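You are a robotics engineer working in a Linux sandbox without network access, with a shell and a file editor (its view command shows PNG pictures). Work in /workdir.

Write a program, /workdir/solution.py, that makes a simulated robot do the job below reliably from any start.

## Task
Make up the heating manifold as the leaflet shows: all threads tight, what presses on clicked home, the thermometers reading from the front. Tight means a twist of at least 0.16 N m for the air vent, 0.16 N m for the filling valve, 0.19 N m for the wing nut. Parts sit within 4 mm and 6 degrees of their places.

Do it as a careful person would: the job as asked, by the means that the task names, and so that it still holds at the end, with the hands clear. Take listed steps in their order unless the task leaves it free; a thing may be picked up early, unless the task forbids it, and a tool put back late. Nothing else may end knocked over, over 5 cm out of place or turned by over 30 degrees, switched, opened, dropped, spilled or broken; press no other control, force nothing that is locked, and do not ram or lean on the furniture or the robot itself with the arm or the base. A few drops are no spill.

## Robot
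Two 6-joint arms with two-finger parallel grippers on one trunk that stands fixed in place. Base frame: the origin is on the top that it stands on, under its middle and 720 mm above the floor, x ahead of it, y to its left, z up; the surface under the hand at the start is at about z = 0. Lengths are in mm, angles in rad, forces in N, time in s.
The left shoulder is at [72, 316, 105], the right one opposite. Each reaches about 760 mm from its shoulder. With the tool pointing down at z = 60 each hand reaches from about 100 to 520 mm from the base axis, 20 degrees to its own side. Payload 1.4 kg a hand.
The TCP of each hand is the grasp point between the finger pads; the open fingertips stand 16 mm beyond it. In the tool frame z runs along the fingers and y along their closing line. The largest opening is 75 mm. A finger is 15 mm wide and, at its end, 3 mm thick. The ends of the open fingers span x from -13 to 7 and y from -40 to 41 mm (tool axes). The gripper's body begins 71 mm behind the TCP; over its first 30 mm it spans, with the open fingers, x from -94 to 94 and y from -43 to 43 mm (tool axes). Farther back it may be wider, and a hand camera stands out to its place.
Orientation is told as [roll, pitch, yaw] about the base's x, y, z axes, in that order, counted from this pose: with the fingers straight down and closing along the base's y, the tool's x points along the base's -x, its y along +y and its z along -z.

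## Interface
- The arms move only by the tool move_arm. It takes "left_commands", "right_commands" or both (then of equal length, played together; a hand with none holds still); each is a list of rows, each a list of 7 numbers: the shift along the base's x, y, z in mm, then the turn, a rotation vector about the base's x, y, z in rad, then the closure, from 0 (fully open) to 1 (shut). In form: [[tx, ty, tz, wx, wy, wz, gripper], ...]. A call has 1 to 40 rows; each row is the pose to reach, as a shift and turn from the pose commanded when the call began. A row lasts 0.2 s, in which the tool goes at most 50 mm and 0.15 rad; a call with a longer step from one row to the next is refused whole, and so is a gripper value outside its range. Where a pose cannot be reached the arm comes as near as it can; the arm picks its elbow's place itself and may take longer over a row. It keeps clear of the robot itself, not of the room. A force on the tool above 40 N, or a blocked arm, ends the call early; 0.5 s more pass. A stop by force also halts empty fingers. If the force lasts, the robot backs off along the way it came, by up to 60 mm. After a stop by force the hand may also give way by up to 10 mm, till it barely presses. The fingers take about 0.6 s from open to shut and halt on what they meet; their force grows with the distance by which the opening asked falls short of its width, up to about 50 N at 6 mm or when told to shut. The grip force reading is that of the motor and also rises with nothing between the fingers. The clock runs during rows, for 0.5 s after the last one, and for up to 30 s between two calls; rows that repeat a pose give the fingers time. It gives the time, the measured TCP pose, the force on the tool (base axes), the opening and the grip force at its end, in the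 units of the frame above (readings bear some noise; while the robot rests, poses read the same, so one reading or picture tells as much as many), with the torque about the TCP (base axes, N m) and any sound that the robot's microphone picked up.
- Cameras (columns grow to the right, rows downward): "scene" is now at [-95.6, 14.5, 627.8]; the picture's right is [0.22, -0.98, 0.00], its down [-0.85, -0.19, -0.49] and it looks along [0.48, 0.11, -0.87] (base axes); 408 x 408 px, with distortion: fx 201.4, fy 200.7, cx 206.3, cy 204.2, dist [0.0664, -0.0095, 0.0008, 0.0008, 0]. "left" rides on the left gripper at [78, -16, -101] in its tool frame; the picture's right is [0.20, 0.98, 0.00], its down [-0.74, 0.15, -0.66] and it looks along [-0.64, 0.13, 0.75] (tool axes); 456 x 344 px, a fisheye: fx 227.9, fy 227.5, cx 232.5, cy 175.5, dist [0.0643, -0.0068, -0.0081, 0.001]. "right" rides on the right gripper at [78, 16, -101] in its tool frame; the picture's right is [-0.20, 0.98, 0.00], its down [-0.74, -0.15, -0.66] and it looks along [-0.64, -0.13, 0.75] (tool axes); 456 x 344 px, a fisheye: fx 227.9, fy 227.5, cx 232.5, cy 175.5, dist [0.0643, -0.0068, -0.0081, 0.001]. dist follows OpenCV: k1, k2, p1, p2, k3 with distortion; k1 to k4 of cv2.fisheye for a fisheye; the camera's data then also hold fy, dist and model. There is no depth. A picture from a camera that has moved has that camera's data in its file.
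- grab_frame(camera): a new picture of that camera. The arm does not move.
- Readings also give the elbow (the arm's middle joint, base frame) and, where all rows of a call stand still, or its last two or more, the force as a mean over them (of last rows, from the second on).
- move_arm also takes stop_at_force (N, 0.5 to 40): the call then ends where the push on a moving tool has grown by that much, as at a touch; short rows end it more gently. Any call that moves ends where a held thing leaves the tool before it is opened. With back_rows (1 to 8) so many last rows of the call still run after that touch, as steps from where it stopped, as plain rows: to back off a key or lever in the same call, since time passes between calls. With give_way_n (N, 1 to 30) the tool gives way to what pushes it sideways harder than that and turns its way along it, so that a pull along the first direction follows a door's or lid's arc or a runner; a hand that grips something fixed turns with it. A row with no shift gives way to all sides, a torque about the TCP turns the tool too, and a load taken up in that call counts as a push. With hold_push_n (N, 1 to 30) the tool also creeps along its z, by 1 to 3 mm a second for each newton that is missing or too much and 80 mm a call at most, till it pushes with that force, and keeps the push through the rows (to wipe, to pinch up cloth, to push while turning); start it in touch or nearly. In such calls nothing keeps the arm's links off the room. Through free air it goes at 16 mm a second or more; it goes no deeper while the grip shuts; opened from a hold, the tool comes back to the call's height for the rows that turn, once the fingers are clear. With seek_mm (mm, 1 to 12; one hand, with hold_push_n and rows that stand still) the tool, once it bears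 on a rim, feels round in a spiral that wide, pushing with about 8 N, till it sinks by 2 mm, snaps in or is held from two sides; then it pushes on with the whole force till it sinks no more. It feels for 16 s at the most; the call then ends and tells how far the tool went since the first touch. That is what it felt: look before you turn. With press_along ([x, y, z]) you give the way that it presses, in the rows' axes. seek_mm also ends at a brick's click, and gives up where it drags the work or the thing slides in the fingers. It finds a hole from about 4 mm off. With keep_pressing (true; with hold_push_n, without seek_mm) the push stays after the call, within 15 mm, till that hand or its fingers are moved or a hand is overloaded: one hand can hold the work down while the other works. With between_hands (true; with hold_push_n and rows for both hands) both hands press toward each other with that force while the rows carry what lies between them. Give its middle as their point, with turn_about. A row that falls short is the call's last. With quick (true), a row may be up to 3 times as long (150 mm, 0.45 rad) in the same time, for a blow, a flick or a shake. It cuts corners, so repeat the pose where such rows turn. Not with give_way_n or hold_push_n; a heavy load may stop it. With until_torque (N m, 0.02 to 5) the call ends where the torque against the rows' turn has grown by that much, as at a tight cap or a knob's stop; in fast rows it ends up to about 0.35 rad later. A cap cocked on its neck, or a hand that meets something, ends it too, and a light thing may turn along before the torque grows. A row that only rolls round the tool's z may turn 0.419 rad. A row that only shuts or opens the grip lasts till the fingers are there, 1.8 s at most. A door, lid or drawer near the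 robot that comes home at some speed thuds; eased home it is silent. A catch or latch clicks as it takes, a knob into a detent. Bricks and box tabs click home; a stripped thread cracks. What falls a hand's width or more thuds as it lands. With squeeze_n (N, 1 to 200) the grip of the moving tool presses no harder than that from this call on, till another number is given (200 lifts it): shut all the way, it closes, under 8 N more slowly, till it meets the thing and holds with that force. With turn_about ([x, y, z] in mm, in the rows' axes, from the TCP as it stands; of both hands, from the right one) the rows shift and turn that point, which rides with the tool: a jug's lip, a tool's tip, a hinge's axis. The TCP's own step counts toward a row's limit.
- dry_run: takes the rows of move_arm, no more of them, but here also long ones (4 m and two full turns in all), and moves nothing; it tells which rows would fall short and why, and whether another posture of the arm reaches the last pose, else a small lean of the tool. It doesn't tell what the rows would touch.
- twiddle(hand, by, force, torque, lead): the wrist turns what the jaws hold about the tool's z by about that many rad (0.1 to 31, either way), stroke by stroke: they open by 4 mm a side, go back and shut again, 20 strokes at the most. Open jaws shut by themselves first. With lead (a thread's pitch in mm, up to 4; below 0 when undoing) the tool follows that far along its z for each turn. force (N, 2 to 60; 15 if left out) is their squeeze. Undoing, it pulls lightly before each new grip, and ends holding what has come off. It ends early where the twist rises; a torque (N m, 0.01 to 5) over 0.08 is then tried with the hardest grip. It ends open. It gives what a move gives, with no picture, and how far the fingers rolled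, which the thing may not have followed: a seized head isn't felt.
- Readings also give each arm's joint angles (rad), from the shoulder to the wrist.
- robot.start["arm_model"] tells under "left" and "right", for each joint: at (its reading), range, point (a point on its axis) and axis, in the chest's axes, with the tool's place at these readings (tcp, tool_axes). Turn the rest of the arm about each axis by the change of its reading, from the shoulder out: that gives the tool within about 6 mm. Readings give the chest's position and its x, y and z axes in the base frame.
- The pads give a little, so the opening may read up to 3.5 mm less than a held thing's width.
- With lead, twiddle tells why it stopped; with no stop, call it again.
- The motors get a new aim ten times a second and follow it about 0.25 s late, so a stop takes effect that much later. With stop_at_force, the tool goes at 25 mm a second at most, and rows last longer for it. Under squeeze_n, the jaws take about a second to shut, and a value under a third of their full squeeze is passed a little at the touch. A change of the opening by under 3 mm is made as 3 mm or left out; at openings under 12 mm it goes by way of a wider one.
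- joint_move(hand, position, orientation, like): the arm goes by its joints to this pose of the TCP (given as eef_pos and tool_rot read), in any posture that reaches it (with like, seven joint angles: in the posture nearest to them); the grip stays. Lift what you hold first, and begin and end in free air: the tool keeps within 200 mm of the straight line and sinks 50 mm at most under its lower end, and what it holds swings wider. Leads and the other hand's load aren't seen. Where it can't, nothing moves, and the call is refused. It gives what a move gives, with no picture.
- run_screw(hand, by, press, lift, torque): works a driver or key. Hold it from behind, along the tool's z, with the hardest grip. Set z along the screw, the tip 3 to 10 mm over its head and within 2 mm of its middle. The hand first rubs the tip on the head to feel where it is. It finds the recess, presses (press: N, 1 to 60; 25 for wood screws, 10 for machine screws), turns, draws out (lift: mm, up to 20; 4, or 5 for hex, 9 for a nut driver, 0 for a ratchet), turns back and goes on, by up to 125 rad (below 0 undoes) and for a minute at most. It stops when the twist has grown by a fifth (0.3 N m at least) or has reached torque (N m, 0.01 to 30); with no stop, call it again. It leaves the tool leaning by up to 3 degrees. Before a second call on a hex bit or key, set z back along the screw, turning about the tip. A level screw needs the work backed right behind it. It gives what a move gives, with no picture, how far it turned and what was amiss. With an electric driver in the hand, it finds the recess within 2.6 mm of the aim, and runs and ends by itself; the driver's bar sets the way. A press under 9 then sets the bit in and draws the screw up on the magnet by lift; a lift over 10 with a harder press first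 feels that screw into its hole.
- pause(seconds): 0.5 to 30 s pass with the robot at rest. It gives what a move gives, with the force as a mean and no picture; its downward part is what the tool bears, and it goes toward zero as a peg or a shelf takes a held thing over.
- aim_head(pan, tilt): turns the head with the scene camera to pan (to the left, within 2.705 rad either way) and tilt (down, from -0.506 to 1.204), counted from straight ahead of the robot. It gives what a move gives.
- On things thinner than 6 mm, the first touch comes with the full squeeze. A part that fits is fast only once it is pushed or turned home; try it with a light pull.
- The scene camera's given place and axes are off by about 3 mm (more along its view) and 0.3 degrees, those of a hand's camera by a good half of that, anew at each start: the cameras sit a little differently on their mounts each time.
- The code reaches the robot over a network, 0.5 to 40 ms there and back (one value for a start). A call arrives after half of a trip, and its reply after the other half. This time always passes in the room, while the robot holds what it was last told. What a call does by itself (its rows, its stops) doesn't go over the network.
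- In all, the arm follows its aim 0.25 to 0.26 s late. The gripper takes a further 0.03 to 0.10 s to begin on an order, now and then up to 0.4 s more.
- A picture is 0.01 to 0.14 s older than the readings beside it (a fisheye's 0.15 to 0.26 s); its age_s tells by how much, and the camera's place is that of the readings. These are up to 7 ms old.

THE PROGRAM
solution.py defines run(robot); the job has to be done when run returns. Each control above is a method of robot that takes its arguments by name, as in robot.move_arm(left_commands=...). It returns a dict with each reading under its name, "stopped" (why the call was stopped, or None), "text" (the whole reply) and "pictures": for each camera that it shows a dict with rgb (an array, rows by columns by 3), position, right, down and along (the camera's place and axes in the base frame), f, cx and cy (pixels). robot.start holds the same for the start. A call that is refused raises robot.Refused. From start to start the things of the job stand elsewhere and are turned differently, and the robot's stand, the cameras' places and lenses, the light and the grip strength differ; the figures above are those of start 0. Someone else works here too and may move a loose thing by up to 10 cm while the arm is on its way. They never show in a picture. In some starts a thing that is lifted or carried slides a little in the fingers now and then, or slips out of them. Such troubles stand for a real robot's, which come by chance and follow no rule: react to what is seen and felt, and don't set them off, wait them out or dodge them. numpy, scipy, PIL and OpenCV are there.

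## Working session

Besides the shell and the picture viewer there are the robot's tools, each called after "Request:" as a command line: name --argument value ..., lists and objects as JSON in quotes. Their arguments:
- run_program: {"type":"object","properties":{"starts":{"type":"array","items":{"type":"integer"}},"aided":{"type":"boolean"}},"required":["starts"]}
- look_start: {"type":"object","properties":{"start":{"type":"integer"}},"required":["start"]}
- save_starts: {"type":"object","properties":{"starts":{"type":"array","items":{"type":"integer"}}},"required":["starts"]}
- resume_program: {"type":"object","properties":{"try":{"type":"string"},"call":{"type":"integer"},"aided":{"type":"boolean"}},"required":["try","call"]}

Start 0 reads:
t: 0.0
left_eef_pos: [182.6, 525.4, 117.1]
left_tool_rot: [-0.019, 0.021, 0.017]
left_force: [0.6, -0.5, 0.7]
left_moment: [0.0, -0.05, 0.0]
left_width: 75.0
left_grasp_force: 0.1
left_joint angles: [-0.932, 0.059, 0.0, 1.799, 1.311, 1.576, -0.916]
left_elbow: [81.1, 329.0, 368.7]
right_eef_pos: [399.4, -292.1, 123.2]
right_tool_rot: [0.021, 0.005, -0.009]
right_force: [0.6, 0.5, -1.0]
right_moment: [0.01, -0.02, -0.01]
right_width: 75.0
right_grasp_force: 0.1
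right_joint angles: [0.01, 0.443, 0.0, 1.29, 1.414, 1.55, 0.019]
right_elbow: [193.0, -299.1, 344.1]
chest position: [-0.0, -0.1, 105.1]
chest axes: [[1.0, 0.0, 0.0], [0.0, 1.0, 0.0], [0.0, 0.0, 1.0]]
head pan, tilt: [0.222, 1.058]
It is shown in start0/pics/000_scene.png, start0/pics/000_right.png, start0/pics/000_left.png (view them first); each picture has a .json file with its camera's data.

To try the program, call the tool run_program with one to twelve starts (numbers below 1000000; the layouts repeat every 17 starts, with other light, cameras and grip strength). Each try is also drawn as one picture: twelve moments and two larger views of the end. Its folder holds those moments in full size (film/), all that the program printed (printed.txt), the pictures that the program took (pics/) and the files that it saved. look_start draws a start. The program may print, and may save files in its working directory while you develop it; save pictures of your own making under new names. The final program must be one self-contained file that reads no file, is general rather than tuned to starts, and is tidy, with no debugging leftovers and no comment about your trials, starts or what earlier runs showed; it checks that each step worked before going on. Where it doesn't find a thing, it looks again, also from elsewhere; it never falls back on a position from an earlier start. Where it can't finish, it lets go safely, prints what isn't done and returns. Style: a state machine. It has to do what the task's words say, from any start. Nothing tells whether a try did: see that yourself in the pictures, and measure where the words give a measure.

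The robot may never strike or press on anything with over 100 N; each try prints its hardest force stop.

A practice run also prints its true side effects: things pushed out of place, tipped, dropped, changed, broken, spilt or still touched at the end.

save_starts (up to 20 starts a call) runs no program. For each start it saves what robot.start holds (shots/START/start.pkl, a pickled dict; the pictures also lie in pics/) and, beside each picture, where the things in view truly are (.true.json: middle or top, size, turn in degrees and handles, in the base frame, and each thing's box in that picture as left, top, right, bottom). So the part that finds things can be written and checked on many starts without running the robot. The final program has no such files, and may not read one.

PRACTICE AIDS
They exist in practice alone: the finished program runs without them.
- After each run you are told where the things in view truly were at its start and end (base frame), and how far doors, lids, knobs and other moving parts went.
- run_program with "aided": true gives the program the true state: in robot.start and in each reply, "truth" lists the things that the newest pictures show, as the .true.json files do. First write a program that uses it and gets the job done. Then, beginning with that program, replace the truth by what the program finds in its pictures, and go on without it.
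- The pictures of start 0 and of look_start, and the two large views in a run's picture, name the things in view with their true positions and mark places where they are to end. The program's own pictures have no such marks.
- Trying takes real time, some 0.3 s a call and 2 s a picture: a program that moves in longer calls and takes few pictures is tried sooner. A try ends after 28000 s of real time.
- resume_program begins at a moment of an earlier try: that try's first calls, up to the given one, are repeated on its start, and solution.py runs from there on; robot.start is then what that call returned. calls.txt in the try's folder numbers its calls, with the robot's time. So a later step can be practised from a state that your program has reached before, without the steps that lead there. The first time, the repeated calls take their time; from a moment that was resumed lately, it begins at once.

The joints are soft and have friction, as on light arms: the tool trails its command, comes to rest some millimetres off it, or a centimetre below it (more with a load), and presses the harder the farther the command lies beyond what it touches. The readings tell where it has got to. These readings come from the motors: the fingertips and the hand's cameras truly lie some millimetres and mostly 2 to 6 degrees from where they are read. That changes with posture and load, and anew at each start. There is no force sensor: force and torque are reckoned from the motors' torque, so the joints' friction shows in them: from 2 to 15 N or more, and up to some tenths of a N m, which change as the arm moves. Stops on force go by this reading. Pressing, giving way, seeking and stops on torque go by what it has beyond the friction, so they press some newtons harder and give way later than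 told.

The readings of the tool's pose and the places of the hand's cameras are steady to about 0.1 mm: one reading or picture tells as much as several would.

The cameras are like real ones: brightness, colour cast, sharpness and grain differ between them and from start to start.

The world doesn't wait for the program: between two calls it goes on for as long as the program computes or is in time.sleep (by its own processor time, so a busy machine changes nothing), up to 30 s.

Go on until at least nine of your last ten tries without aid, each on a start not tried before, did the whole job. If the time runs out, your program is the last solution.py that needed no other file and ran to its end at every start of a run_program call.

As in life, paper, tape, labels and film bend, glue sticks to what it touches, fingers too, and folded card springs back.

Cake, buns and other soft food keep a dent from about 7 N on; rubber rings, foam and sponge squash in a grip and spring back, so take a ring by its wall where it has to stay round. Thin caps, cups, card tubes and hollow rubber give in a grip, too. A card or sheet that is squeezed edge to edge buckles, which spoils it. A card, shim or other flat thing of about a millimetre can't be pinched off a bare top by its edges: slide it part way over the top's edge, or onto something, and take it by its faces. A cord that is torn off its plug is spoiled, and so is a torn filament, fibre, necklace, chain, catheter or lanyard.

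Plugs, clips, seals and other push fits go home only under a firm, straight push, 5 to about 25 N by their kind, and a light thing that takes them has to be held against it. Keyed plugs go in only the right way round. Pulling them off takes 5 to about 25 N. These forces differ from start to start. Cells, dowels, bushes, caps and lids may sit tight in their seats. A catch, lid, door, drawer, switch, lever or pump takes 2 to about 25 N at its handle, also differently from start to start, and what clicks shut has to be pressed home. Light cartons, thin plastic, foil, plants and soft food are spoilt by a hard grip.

```bash
cd /workdir; ls -laR . | head -50; for f in start0/pics/*.json; do echo $f; cat $f; echo; done; nproc; free -g; python3 --version
```

```text
.:
total 16
drwxr-xr-x  4 agent agent 4096 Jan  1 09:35 .
drwxr-xr-x 22 root  root  4096 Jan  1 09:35 ..
drwxr-xr-x  2 agent agent 4096 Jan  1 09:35 pics
drwxr-xr-x  3 agent agent 4096 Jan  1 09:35 start0

./pics:
total 8
drwxr-xr-x 2 agent agent 4096 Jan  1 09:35 .
drwxr-xr-x 4 agent agent 4096 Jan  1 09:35 ..

./start0:
total 12
drwxr-xr-x 3 agent agent 4096 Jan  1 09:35 .
drwxr-xr-x 4 agent agent 4096 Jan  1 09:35 ..
drwxr-xr-x 2 agent agent 4096 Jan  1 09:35 pics

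./start0/pics:
total 784
drwxr-xr-x 2 agent agent   4096 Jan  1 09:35 .
drwxr-xr-x 3 agent agent   4096 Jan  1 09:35 ..
-rw-r--r-- 1 agent agent    271 Jan  1  1970 000_left.json
-rw-r--r-- 1 agent agent 270488 Jan  1  1970 000_left.png
-rw-r--r-- 1 agent agent    272 Jan  1  1970 000_right.json
-rw-r--r-- 1 agent agent 244025 Jan  1  1970 000_right.png
-rw-r--r-- 1 agent agent    270 Jan  1  1970 000_scene.json
-rw-r--r-- 1 agent agent 259073 Jan  1  1970 000_scene.png
start0/pics/000_left.json
{"position": [106.8, 510.3, 219.9], "right": [-0.2188, 0.9757, -0.0136], "down": [0.7498, 0.177, 0.6375], "along": [0.6244, 0.1293, -0.7703], "f": 227.9, "cx": 232.5, "cy": 175.5, "fy": 227.5, "dist": [0.0643, -0.0068, -0.0081, 0.001], "model": "fisheye", "age_s": 0.196}
start0/pics/000_right.json
{"position": [322.5, -277.8, 225.0], "right": [0.2117, 0.9772, 0.0187], "down": [0.7407, -0.173, 0.6492], "along": [0.6376, -0.1236, -0.7603], "f": 227.9, "cx": 232.5, "cy": 175.5, "fy": 227.5, "dist": [0.0643, -0.0068, -0.0081, 0.001], "model": "fisheye", "age_s": 0.217}
start0/pics/000_scene.json
{"position": [-95.6, 14.5, 627.8], "right": [0.2198, -0.9756, 0.0], "down": [-0.8498, -0.1914, -0.4912], "along": [0.4792, 0.1079, -0.871], "f": 201.4, "cx": 206.3, "cy": 204.2, "fy": 200.7, "dist": [0.0664, -0.0095, 0.0008, 0.0008, 0], "model": "radial", "age_s": 0.04}
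2
               total        used        free      shared  buff/cache   available
Mem:               3           0           3           0           0           3
Swap:              0           0           0
Python 3.13.15
```

View /workdir/start0/pics/000_scene.png

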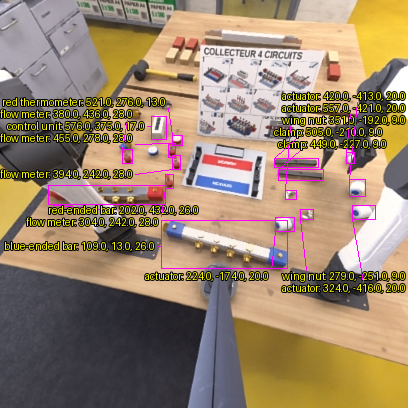

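View /workdir/start0/pics/000_right.png

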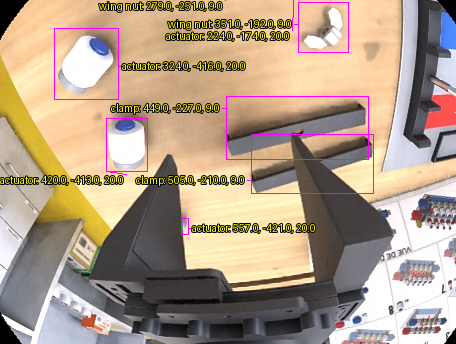

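View /workdir/start0/pics/000_left.png

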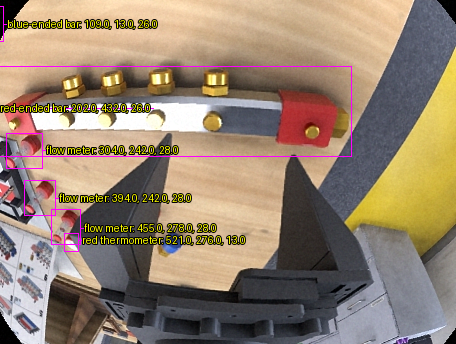

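Request:
save_starts --starts '[0,1,2,3,4,5,6,7,8,9,10,11,12,13,14,15,16]'

```text
shots/0: start.pkl, pics/000_scene.true.json, pics/000_right.true.json, pics/000_left.true.json
shots/1: start.pkl, pics/000_scene.true.json, pics/000_right.true.json, pics/000_left.true.json
shots/2: start.pkl, pics/000_scene.true.json, pics/000_right.true.json, pics/000_left.true.json
shots/3: start.pkl, pics/000_scene.true.json, pics/000_right.true.json, pics/000_left.true.json
shots/4: start.pkl, pics/000_scene.true.json, pics/000_right.true.json, pics/000_left.true.json
shots/5: start.pkl, pics/000_scene.true.json, pics/000_right.true.json, pics/000_left.true.json
shots/6: start.pkl, pics/000_scene.true.json, pics/000_right.true.json, pics/000_left.true.json
shots/7: start.pkl, pics/000_scene.true.json, pics/000_right.true.json, pics/000_left.true.json
shots/8: start.pkl, pics/000_scene.true.json, pics/000_right.true.json, pics/000_left.true.json
shots/9: start.pkl, pics/000_scene.true.json, pics/000_right.true.json, pics/000_left.true.json
shots/10: start.pkl, pics/000_scene.true.json, pics/000_right.true.json, pics/000_left.true.json
shots/11: start.pkl, pics/000_scene.true.json, pics/000_right.true.json, pics/000_left.true.json
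shots/12: start.pkl, pics/000_scene.true.json, pics/000_right.true.json, pics/000_left.true.json
shots/13: start.pkl, pics/000_scene.true.json, pics/000_right.true.json, pics/000_left.true.json
shots/14: start.pkl, pics/000_scene.true.json, pics/000_right.true.json, pics/000_left.true.json
shots/15: start.pkl, pics/000_scene.true.json, pics/000_right.true.json, pics/000_left.true.json
shots/16: start.pkl, pics/000_scene.true.json, pics/000_right.true.json, pics/000_left.true.json
```

```bash
cd /workdir; ls -R shots/0; cat shots/0/pics/000_scene.true.json; echo; python3 -c "
import pickle
s=pickle.load(open('shots/0/start.pkl','rb'))
for k,v in s.items():
    if k=='pictures':
        for c,p in v.items(): print(c,{a:(b if a!='rgb' else b.shape) for a,b in p.items()})
    else: print(k,':',v)
"; pip list 2>/dev/null
```

```text
shots/0:
pics
start.pkl

shots/0/pics:
000_left.json
000_left.png
000_left.true.json
000_right.json
000_right.png
000_right.true.json
000_scene.json
000_scene.png
000_scene.true.json
{"time_s": 0.0, "things": [{"name": "red-ended bar", "centre": [202.0, 432.0, 26.0], "size": [382.0, 59.0, 52.0], "yaw": -78.0, "tilt": 0, "foot_top_z": [0.0, 52.0], "box": [48, 185, 165, 204]}, {"name": "blue-ended bar", "centre": [109.0, 13.0, 26.0], "size": [382.0, 59.0, 52.0], "yaw": -93.0, "tilt": 0, "foot_top_z": [0.0, 52.0], "box": [161, 220, 287, 268]}, {"name": "clamp", "centre": [449.0, -227.0, 9.0], "size": [20.0, 156.0, 17.0], "yaw": 5.0, "tilt": 0, "foot_top_z": [0.0, 17.0], "box": [278, 169, 323, 180]}, {"name": "clamp", "centre": [505.0, -210.0, 9.0], "size": [20.0, 156.0, 17.0], "yaw": -170.0, "tilt": 0, "foot_top_z": [0.0, 17.0], "box": [274, 158, 318, 167]}, {"name": "control unit", "centre": [576.0, 375.0, 17.0], "size": [110.0, 44.0, 34.0], "yaw":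 -169.0, "tilt": 0, "foot_top_z": [0.0, 34.0], "box": [151, 116, 166, 139]}, {"name": "wing nut", "centre": [279.0, -251.0, 9.0], "size": [19.0, 44.0, 23.0], "yaw": 54.0, "tilt": 90, "foot_top_z": [0.0, 19.0], "box": [300, 209, 313, 219]}, {"name": "wing nut", "centre": [351.0, -192.0, 9.0], "size": [19.0, 44.0, 23.0], "yaw": -136.0, "tilt": 90, "foot_top_z": [0.0, 19.0], "box": [285, 190, 296, 199]}, {"name": "flow meter", "centre": [394.0, 242.0, 28.0], "size": [28.0, 28.0, 56.0], "yaw": -68.0, "tilt": 0, "foot_top_z": [0.0, 56.0], "box": [172, 155, 180, 169]}, {"name": "flow meter", "centre": [304.0, 242.0, 28.0], "size": [28.0, 28.0, 56.0], "yaw": -82.0, "tilt": 0, "foot_top_z": [0.0, 56.0], "box": [165, 174, 173, 188]}, {"name": "flow meter", "centre": [455.0, 278.0, 28.0], "size": [28.0, 28.0, 56.0], "yaw": -86.0, "tilt": 0, "foot_top_z": [0.0, 56.0], "box": [168, 143, 175, 157]}, {"name": "flow meter", "centre": [380.0, 436.0, 28.0], "size": [28.0, 28.0, 56.0], "yaw": -64.0, "tilt": 0, "foot_top_z": [0.0, 56.0], "box": [122, 149, 132, 163]}, {"name": "actuator", "centre": [224.0, -174.0, 20.0], "size": [40.0, 40.0, 50.0], "yaw": 118.0, "tilt": 91, "foot_top_z": [-1.0, 40.0], "box": [275, 217, 294, 231]}, {"name": "actuator", "centre": [557.0, -421.0, 20.0], "size": [40.0, 40.0, 50.0], "yaw": -146.0, "tilt": 91, "foot_top_z": [-1.0, 40.0], "box": [346, 152, 354, 163]}, {"name": "actuator", "centre": [324.0, -416.0, 20.0], "size": [40.0, 40.0, 50.0], "yaw": 114.0, "tilt": 91, "foot_top_z": [-1.0, 40.0], "box": [352, 205, 375, 219]}, {"name": "actuator", "centre": [420.0, -413.0, 20.0], "size": [40.0, 40.0, 50.0], "yaw": 158.0, "tilt": 91, "foot_top_z": [-1.0, 40.0], "box": [349, 179, 365, 196]}, {"name": "red thermometer", "centre": [521.0, 276.0, 13.0], "size": [40.0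, 40.0, 26.0], "yaw": -65.0, "tilt": 0, "foot_top_z": [0.0, 26.0], "box": [172, 135, 182, 145]}]}
stopped : None
text : t: 0.0
left_eef_pos: [182.6, 525.4, 117.1]
left_tool_rot: [-0.019, 0.021, 0.017]
left_force: [0.6, -0.5, 0.7]
left_moment: [0.0, -0.05, 0.0]
left_width: 75.0
left_grasp_force: 0.1
left_joint angles: [-0.932, 0.059, 0.0, 1.799, 1.311, 1.576, -0.916]
left_elbow: [81.1, 329.0, 368.7]
right_eef_pos: [399.4, -292.1, 123.2]
right_tool_rot: [0.021, 0.005, -0.009]
right_force: [0.6, 0.5, -1.0]
right_moment: [0.01, -0.02, -0.01]
right_width: 75.0
right_grasp_force: 0.1
right_joint angles: [0.01, 0.443, 0.0, 1.29, 1.414, 1.55, 0.019]
right_elbow: [193.0, -299.1, 344.1]
chest position: [-0.0, -0.1, 105.1]
chest axes: [[1.0, 0.0, 0.0], [0.0, 1.0, 0.0], [0.0, 0.0, 1.0]]
head pan, tilt: [0.222, 1.058]
t : 0.0
left_eef_pos : [182.6, 525.4, 117.1]
left_tool_rot : [-0.019, 0.021, 0.017]
left_force : [0.6, -0.5, 0.7]
left_moment : [0.0, -0.05, 0.0]
left_width : 75.0
left_grasp_force : 0.1
left_joint angles : [-0.932, 0.059, 0.0, 1.799, 1.311, 1.576, -0.916]
left_elbow : [81.1, 329.0, 368.7]
right_eef_pos : [399.4, -292.1, 123.2]
right_tool_rot : [0.021, 0.005, -0.009]
right_force : [0.6, 0.5, -1.0]
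right_moment : [0.01, -0.02, -0.01]
right_width : 75.0
right_grasp_force : 0.1
right_joint angles : [0.01, 0.443, 0.0, 1.29, 1.414, 1.55, 0.019]
right_elbow : [193.0, -299.1, 344.1]
chest position : [-0.0, -0.1, 105.1]
chest axes : [[1.0, 0.0, 0.0], [0.0, 1.0, 0.0], [0.0, 0.0, 1.0]]
head pan, tilt : [0.222, 1.058]
scene {'position': array([-95.6,  14.5, 627.8]), 'right': array([ 0.2198, -0.9756,  0.    ]), 'down': array([-0.8498, -0.1914, -0.4912]), 'along': array([ 0.4792,  0.1079, -0.871 ]), 'f': 201.4, 'cx': 206.3, 'cy': 204.2, 'fy': 200.7, 'dist': array([ 0.0664, -0.0095,  0.0008,  0.0008,  0.    ]), 'model': 'radial', 'age_s': 0.04, 'rgb': (408, 408, 3)}
right {'position': array([ 322.5, -277.8,  225. ]), 'right': array([0.2117, 0.9772, 0.0187]), 'down': array([ 0.7407, -0.173 ,  0.6492]), 'along': array([ 0.6376, -0.1236, -0.7603]), 'f': 227.9, 'cx': 232.5, 'cy': 175.5, 'fy': 227.5, 'dist': array([ 0.0643, -0.0068, -0.0081,  0.001 ]), 'model': 'fisheye', 'age_s': 0.217, 'rgb': (344, 456, 3)}
left {'position': array([106.8, 510.3, 219.9]), 'right': array([-0.2188,  0.9757, -0.0136]), 'down': array([0.7498, 0.177 , 0.6375]), 'along': array([ 0.6244,  0.1293, -0.7703]), 'f': 227.9, 'cx': 232.5, 'cy': 175.5, 'fy': 227.5, 'dist': array([ 0.0643, -0.0068, -0.0081,  0.001 ]), 'model': 'fisheye', 'age_s': 0.196, 'rgb': (344, 456, 3)}
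arm_model : {'left': {'at': [-0.9327, 0.05969, 0.0, 1.79926, 1.31004, 1.57603, -0.9156], 'range': [[-2.58309, 3.01942], [-1.53589, 2.05949], [0.0, 0.0], [0.03491, 3.05433], [-1.53589, 1.53589], [0.03491, 3.10669], [-2.05949, 2.05949]], 'point': [[60.0, 300.0, -40.9], [71.9, 316.0, 0.0], [71.9, 316.0, 0.0], [81.3, 328.7, 263.6], [231.4, 531.1, 251.5], [253.7, 561.2, 176.4], [229.5, 528.8, 142.2]], 'axis': [[0.0, 0.0, -1.0], [-0.8032, 0.5957, 0.0], [0.0, 0.0, 0.0], [-0.8032, 0.5957, 0.0], [-0.8032, 0.5957, 0.0], [0.5954, 0.8029, -0.0273], [0.0204, 0.0189, 0.9996]], 'slides': [False, False, False, False, False, False, False], 'tcp': [182.8, 525.6, 12.2], 'tool_axes': [[-0.9996, -0.0168, 0.0208], [-0.0172, 0.9997, -0.0185], [-0.0204, -0.0189, -0.9996]]}, 'right': {'at': [0.01065, 0.44262, 0.0, 1.29015, 1.41372, 1.55055, 0.0185], 'range': [[-2.58309, 3.01942], [-1.53589, 2.05949], [0.0, 0.0], [0.03491, 3.05433], [-1.53589, 1.53589], [0.03491, 3.10669], [-2.05949, 2.05949]], 'point': [[60.0, -300.0, -40.9], [80.0, -299.8, 0.0], [80.0, -299.8, 0.0], [193.0, -298.6, 238.6], [444.5, -295.9, 258.3], [483.6, -295.5, 184.1], [444.0, -295.2, 149.0]], 'axis': [[0.0, 0.0, 1.0], [-0.0106, 0.9999, 0.0], [0.0, 0.0, 0.0], [-0.0106, 0.9999, 0.0], [-0.0106, 0.9999, 0.0], [-0.9999, -0.0106, 0.0048], [-0.005, 0.0203, -0.9998]], 'slides': [False, False, False, False, False, False, False], 'tcp': [399.3, -292.2, 18.3], 'tool_axes': [[-1.0, 0.0079, 0.0051], [0.008, 0.9998, 0.0202], [-0.005, 0.0203, -0.9998]]}}
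```

View /workdir/v/s0.png

```text
The path /workdir/v/s0.png does not exist. Please provide a valid path.
```

View /workdir/v/all.png

```text
The path /workdir/v/all.png does not exist. Please provide a valid path.
```

```bash
cd /workdir; mkdir -p v; python3 -c "
import pickle,numpy as np
from PIL import Image
ims=[]
for i in range(17):
    s=pickle.load(open(f'shots/{i}/start.pkl','rb'))
    P=s['pictures']
    im=Image.fromarray(P['scene']['rgb'])
    print(i,im.size,s['head pan, tilt'],P['scene']['position'],P['scene']['f'],s['left_eef_pos'],s['right_eef_pos'],s['chest position'],P['left']['rgb'].shape,P['left']['f'])
    ims.append(im)
ims[0].resize((1632,1632),Image.LANCZOS).save('v/s0.png')
W=Image.new('RGB',(408*4,408*3))
for i in range(12): W.paste(ims[i],((i%4)*408,(i//4)*408))
W.save('v/all.png')
"; python3 -c "
import sys,os
for p in sys.path:
    if os.path.isdir(p) and 'site' in p: print(p,os.listdir(p))"
```

```text
0 (408, 408) [0.222, 1.058] [-95.6  14.5 627.8] 201.4 [182.6, 525.4, 117.1] [399.4, -292.1, 123.2] [-0.0, -0.1, 105.1] (344, 456, 3) 227.9
1 (408, 408) [-0.099, 1.103] [-97.5  -6.2 624.9] 147.8 [399.6, 292.6, 116.0] [399.8, -422.4, 124.3] [-0.1, 0.1, 104.9] (344, 456, 3) 227.9
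2 (408, 408) [-0.119, 0.881] [-84.   -9.1 640.5] 200.7 [400.2, 292.5, 110.8] [399.7, -292.0, 122.0] [0.0, 0.2, 105.0] (344, 456, 3) 227.9
3 (408, 408) [-0.044, 0.953] [-87.6  -3.1 635.1] 187.9 [400.5, 291.5, 116.4] [400.0, -293.3, 122.9] [-0.1, -0.1, 105.2] (344, 456, 3) 227.9
4 (408, 408) [-0.304, 1.03] [-95.2 -20.3 629.8] 197.7 [399.9, 292.7, 115.7] [245.2, -484.6, 122.9] [-0.1, -0.0, 105.1] (344, 456, 3) 227.9
5 (408, 408) [0.276, 0.948] [-89.9  19.9 635.6] 175.3 [187.8, 629.6, 107.4] [399.0, -292.1, 122.4] [0.1, 0.2, 105.0] (344, 456, 3) 227.9
6 (408, 408) [-0.03, 1.04] [-92.9  -2.  629. ] 178.4 [400.4, 292.9, 115.6] [292.6, -428.9, 122.9] [0.0, -0.2, 105.0] (344, 456, 3) 227.9
7 (408, 408) [-0.145, 0.892] [-84.7 -11.  639.7] 164.4 [399.6, 291.9, 115.5] [399.2, -292.3, 121.9] [-0.0, -0.2, 105.0] (344, 456, 3) 227.9
8 (408, 408) [0.07, 0.799] [-79.5   5.6 646.8] 151.6 [399.9, 292.2, 115.8] [398.7, -292.7, 123.0] [-0.0, -0.1, 105.0] (344, 456, 3) 227.9
9 (408, 408) [-0.072, 0.908] [-85.1  -5.4 638.5] 157.0 [400.1, 293.2, 115.6] [285.0, -443.6, 122.9] [0.1, -0.2, 105.0] (344, 456, 3) 227.9
10 (408, 408) [-0.126, 0.953] [-88.1  -9.1 635.1] 171.0 [399.3, 292.9, 114.8] [276.6, -453.8, 122.1] [-0.0, 0.0, 105.0] (344, 456, 3) 227.9
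11 (408, 408) [-0.264, 0.906] [-87.3 -19.6 638.7] 202.5 [399.7, 293.3, 119.1] [399.3, -293.0, 125.2] [-0.1, -0.1, 105.0] (344, 456, 3) 227.9
12 (408, 408) [-0.251, 1.004] [-92.8 -17.2 631.5] 195.7 [400.1, 292.0, 117.1] [400.0, -292.4, 124.2] [-0.1, -0.0, 104.9] (344, 456, 3) 227.9
13 (408, 408) [-0.134, 0.925] [-86.5  -9.9 637.2] 196.8 [398.9, 293.0, 115.2] [398.8, -293.2, 122.6] [0.0, 0.0, 105.0] (344, 456, 3) 227.9
14 (408, 408) [-0.157, 1.086] [-96.6 -10.  626.1] 150.8 [398.3, 291.8, 115.0] [288.5, -435.8, 122.6] [-0.1, -0.0, 104.9] (344, 456, 3) 227.9
15 (408, 408) [-0.239, 0.986] [-91.5 -16.8 632.8] 194.0 [399.1, 292.7, 116.1] [244.2, -487.4, 122.8] [-0.1, -0.2, 104.9] (344, 456, 3) 227.9
16 (408, 408) [-0.024, 1.054] [-93.8  -1.7 628.1] 201.3 [399.7, 292.4, 116.2] [400.2, -293.1, 123.0] [-0.0, -0.0, 105.2] (344, 456, 3) 227.9
```

View /workdir/v/s0.png

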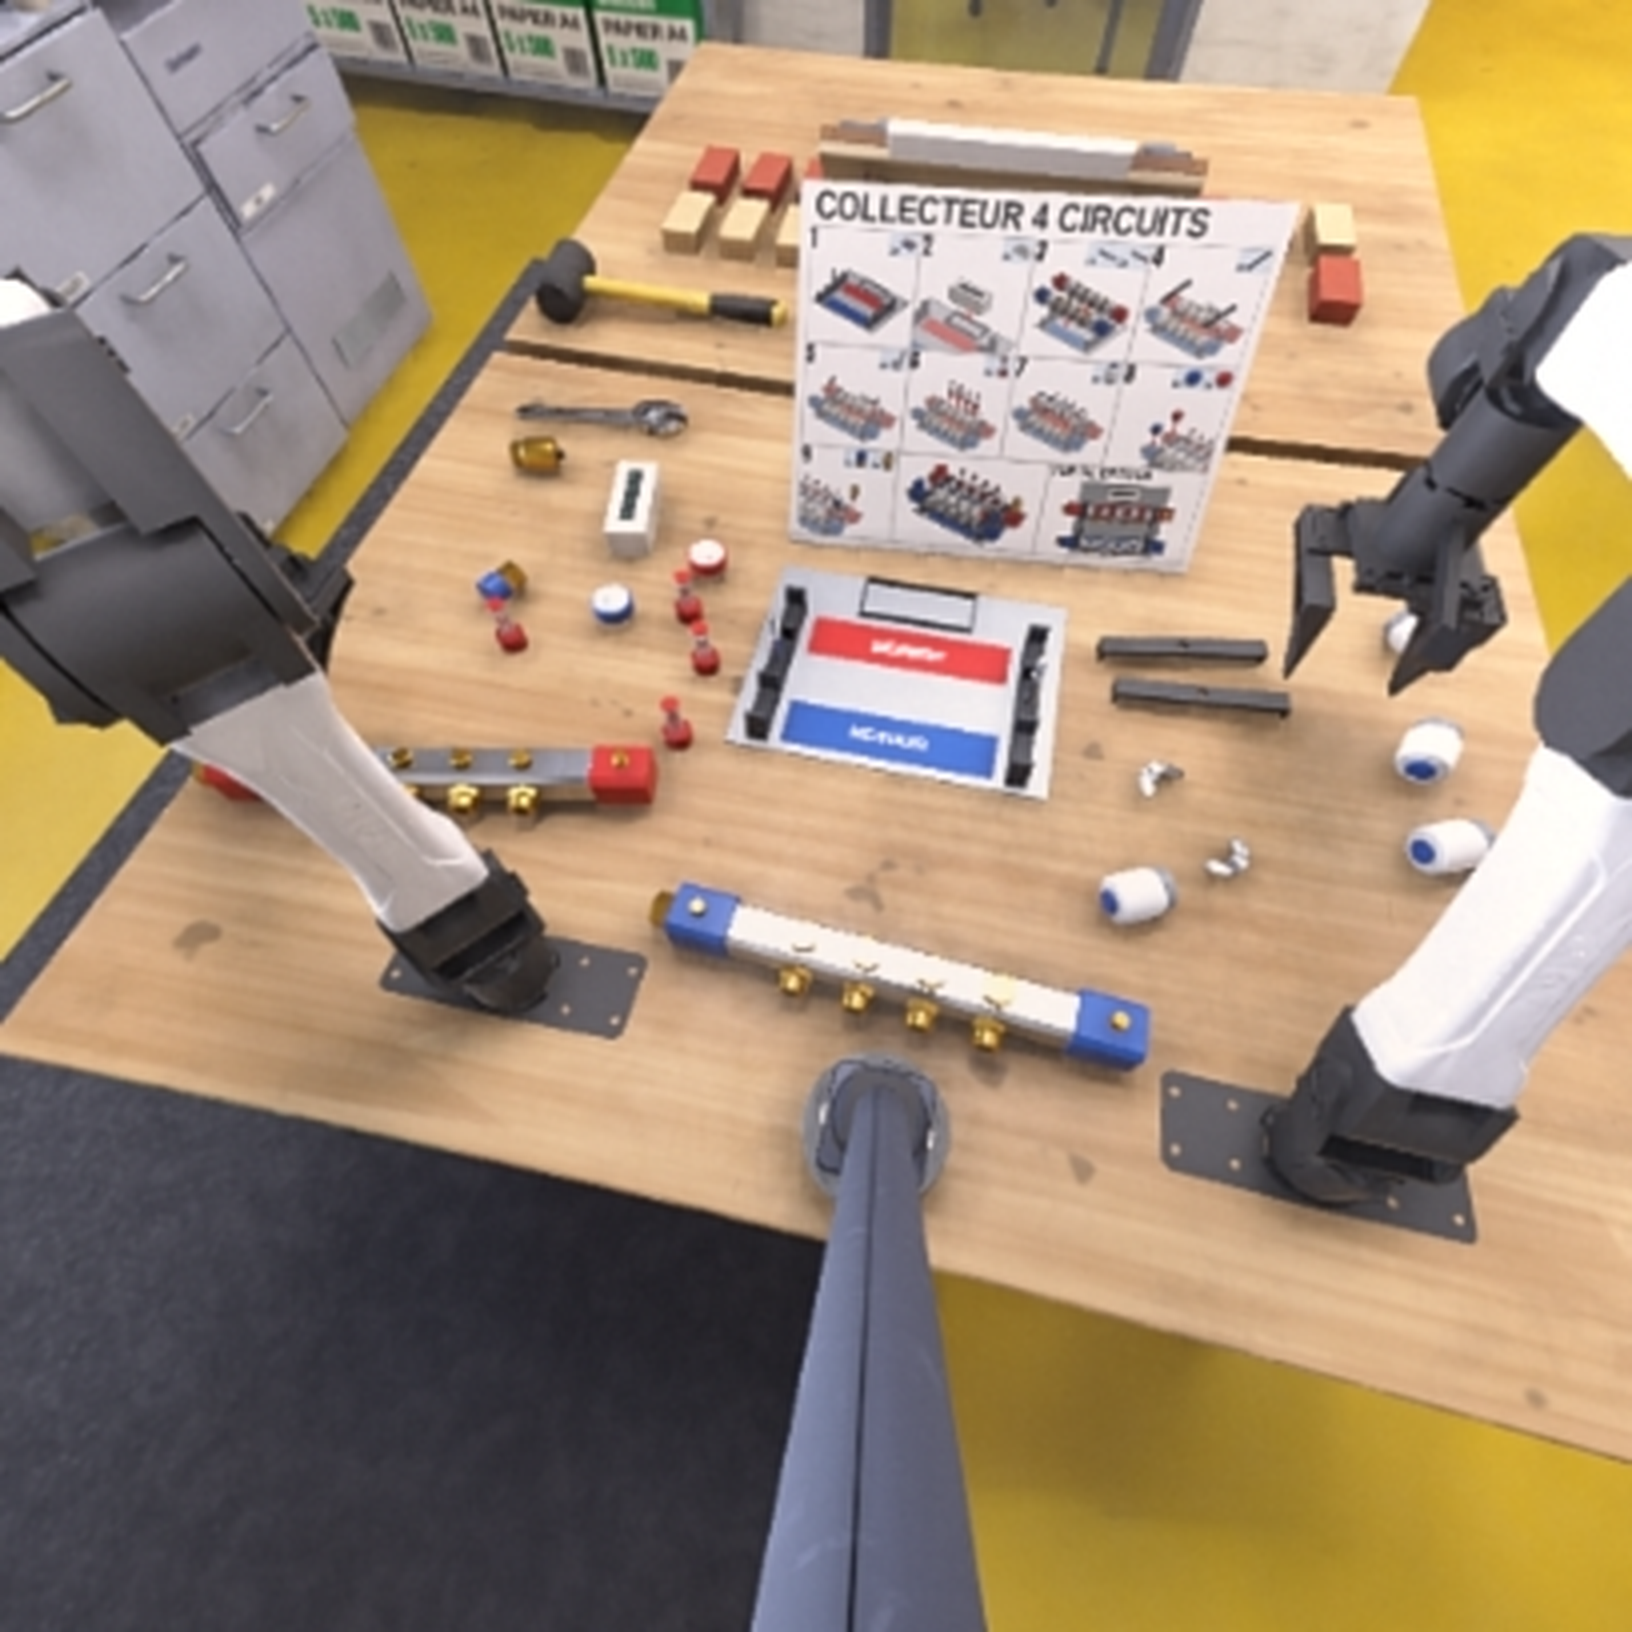

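View /workdir/v/all.png

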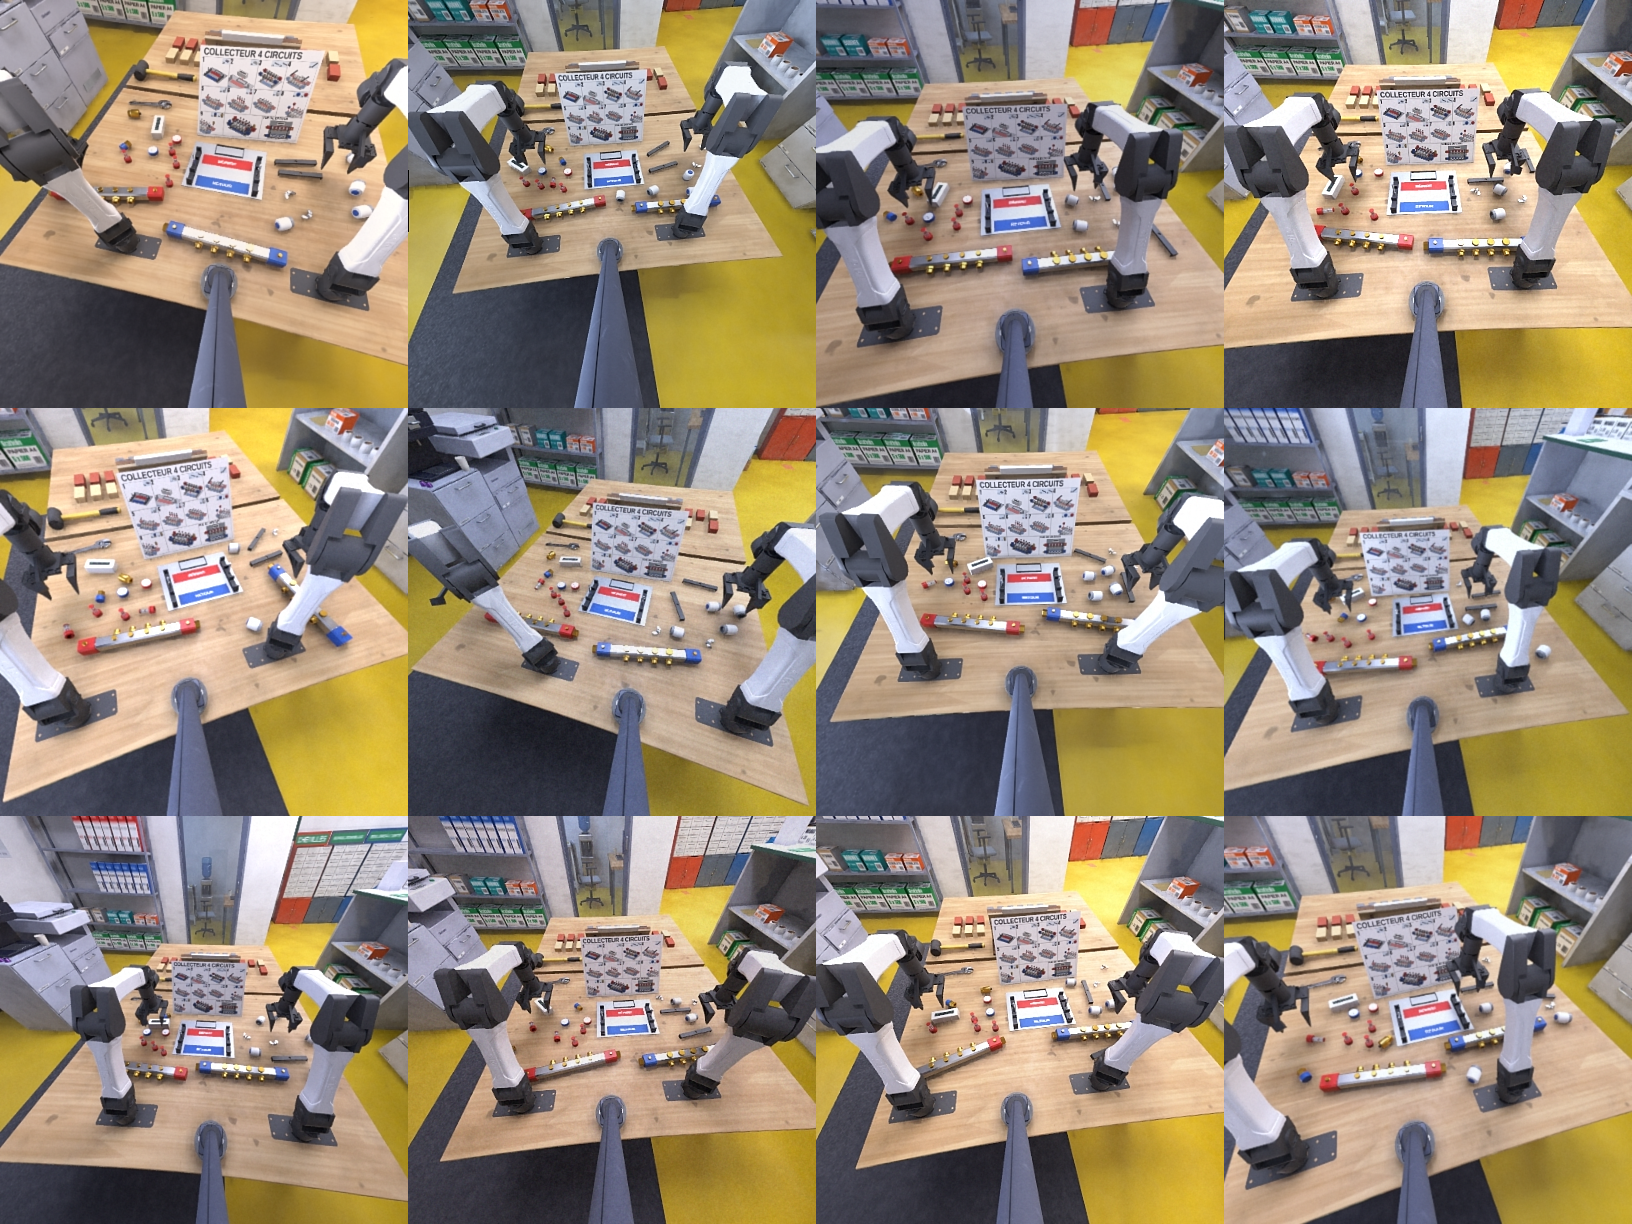

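Request:
look_start --start 4

```text
t: 0.0
left_eef_pos: [399.9, 292.7, 115.7]
left_tool_rot: [-0.019, -0.003, 0.012]
left_force: [-0.5, -0.8, 0.0]
left_moment: [0.01, 0.0, 0.02]
left_width: 75.0
left_grasp_force: 0.0
left_joint angles: [0.009, 0.435, 0.0, 1.33, 1.372, 1.552, 0.021]
left_elbow: [191.0, 299.1, 345.0]
right_eef_pos: [245.2, -484.6, 122.9]
right_tool_rot: [0.012, 0.03, -0.014]
right_force: [-0.1, 0.2, 0.4]
right_moment: [-0.03, 0.02, 0.01]
right_width: 75.0
right_grasp_force: 0.0
right_joint angles: [-0.674, 0.113, 0.0, 1.721, 1.339, 1.58, -0.66]
right_elbow: [99.0, -331.0, 366.9]
chest position: [-0.1, -0.0, 105.1]
chest axes: [[1.0, 0.0, 0.0], [0.0, 1.0, 0.0], [0.0, 0.0, 1.0]]
head pan, tilt: [-0.304, 1.03]
pictures: runs/002_start4/pics/000_scene.png, runs/002_start4/pics/000_right.png, runs/002_start4/pics/000_left.png
```

View /workdir/runs/002_start4/pics/000_scene.png

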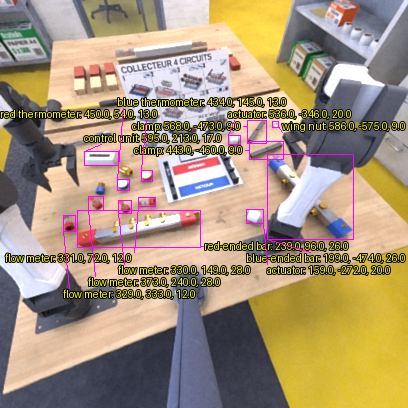

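```bash
cd /workdir; python3 -c "
import pickle,numpy as np
from PIL import Image
W=Image.new('RGB',(456*4,344*4))
for i in range(8):
    s=pickle.load(open(f'shots/{i+1}/start.pkl','rb'))
    P=s['pictures']
    W.paste(Image.fromarray(P['left']['rgb']),((i%2)*912,(i//2)*344))
    W.paste(Image.fromarray(P['right']['rgb']),((i%2)*912+456,(i//2)*344))
W.save('v/all.png')
"
```

```text
(no output)
```

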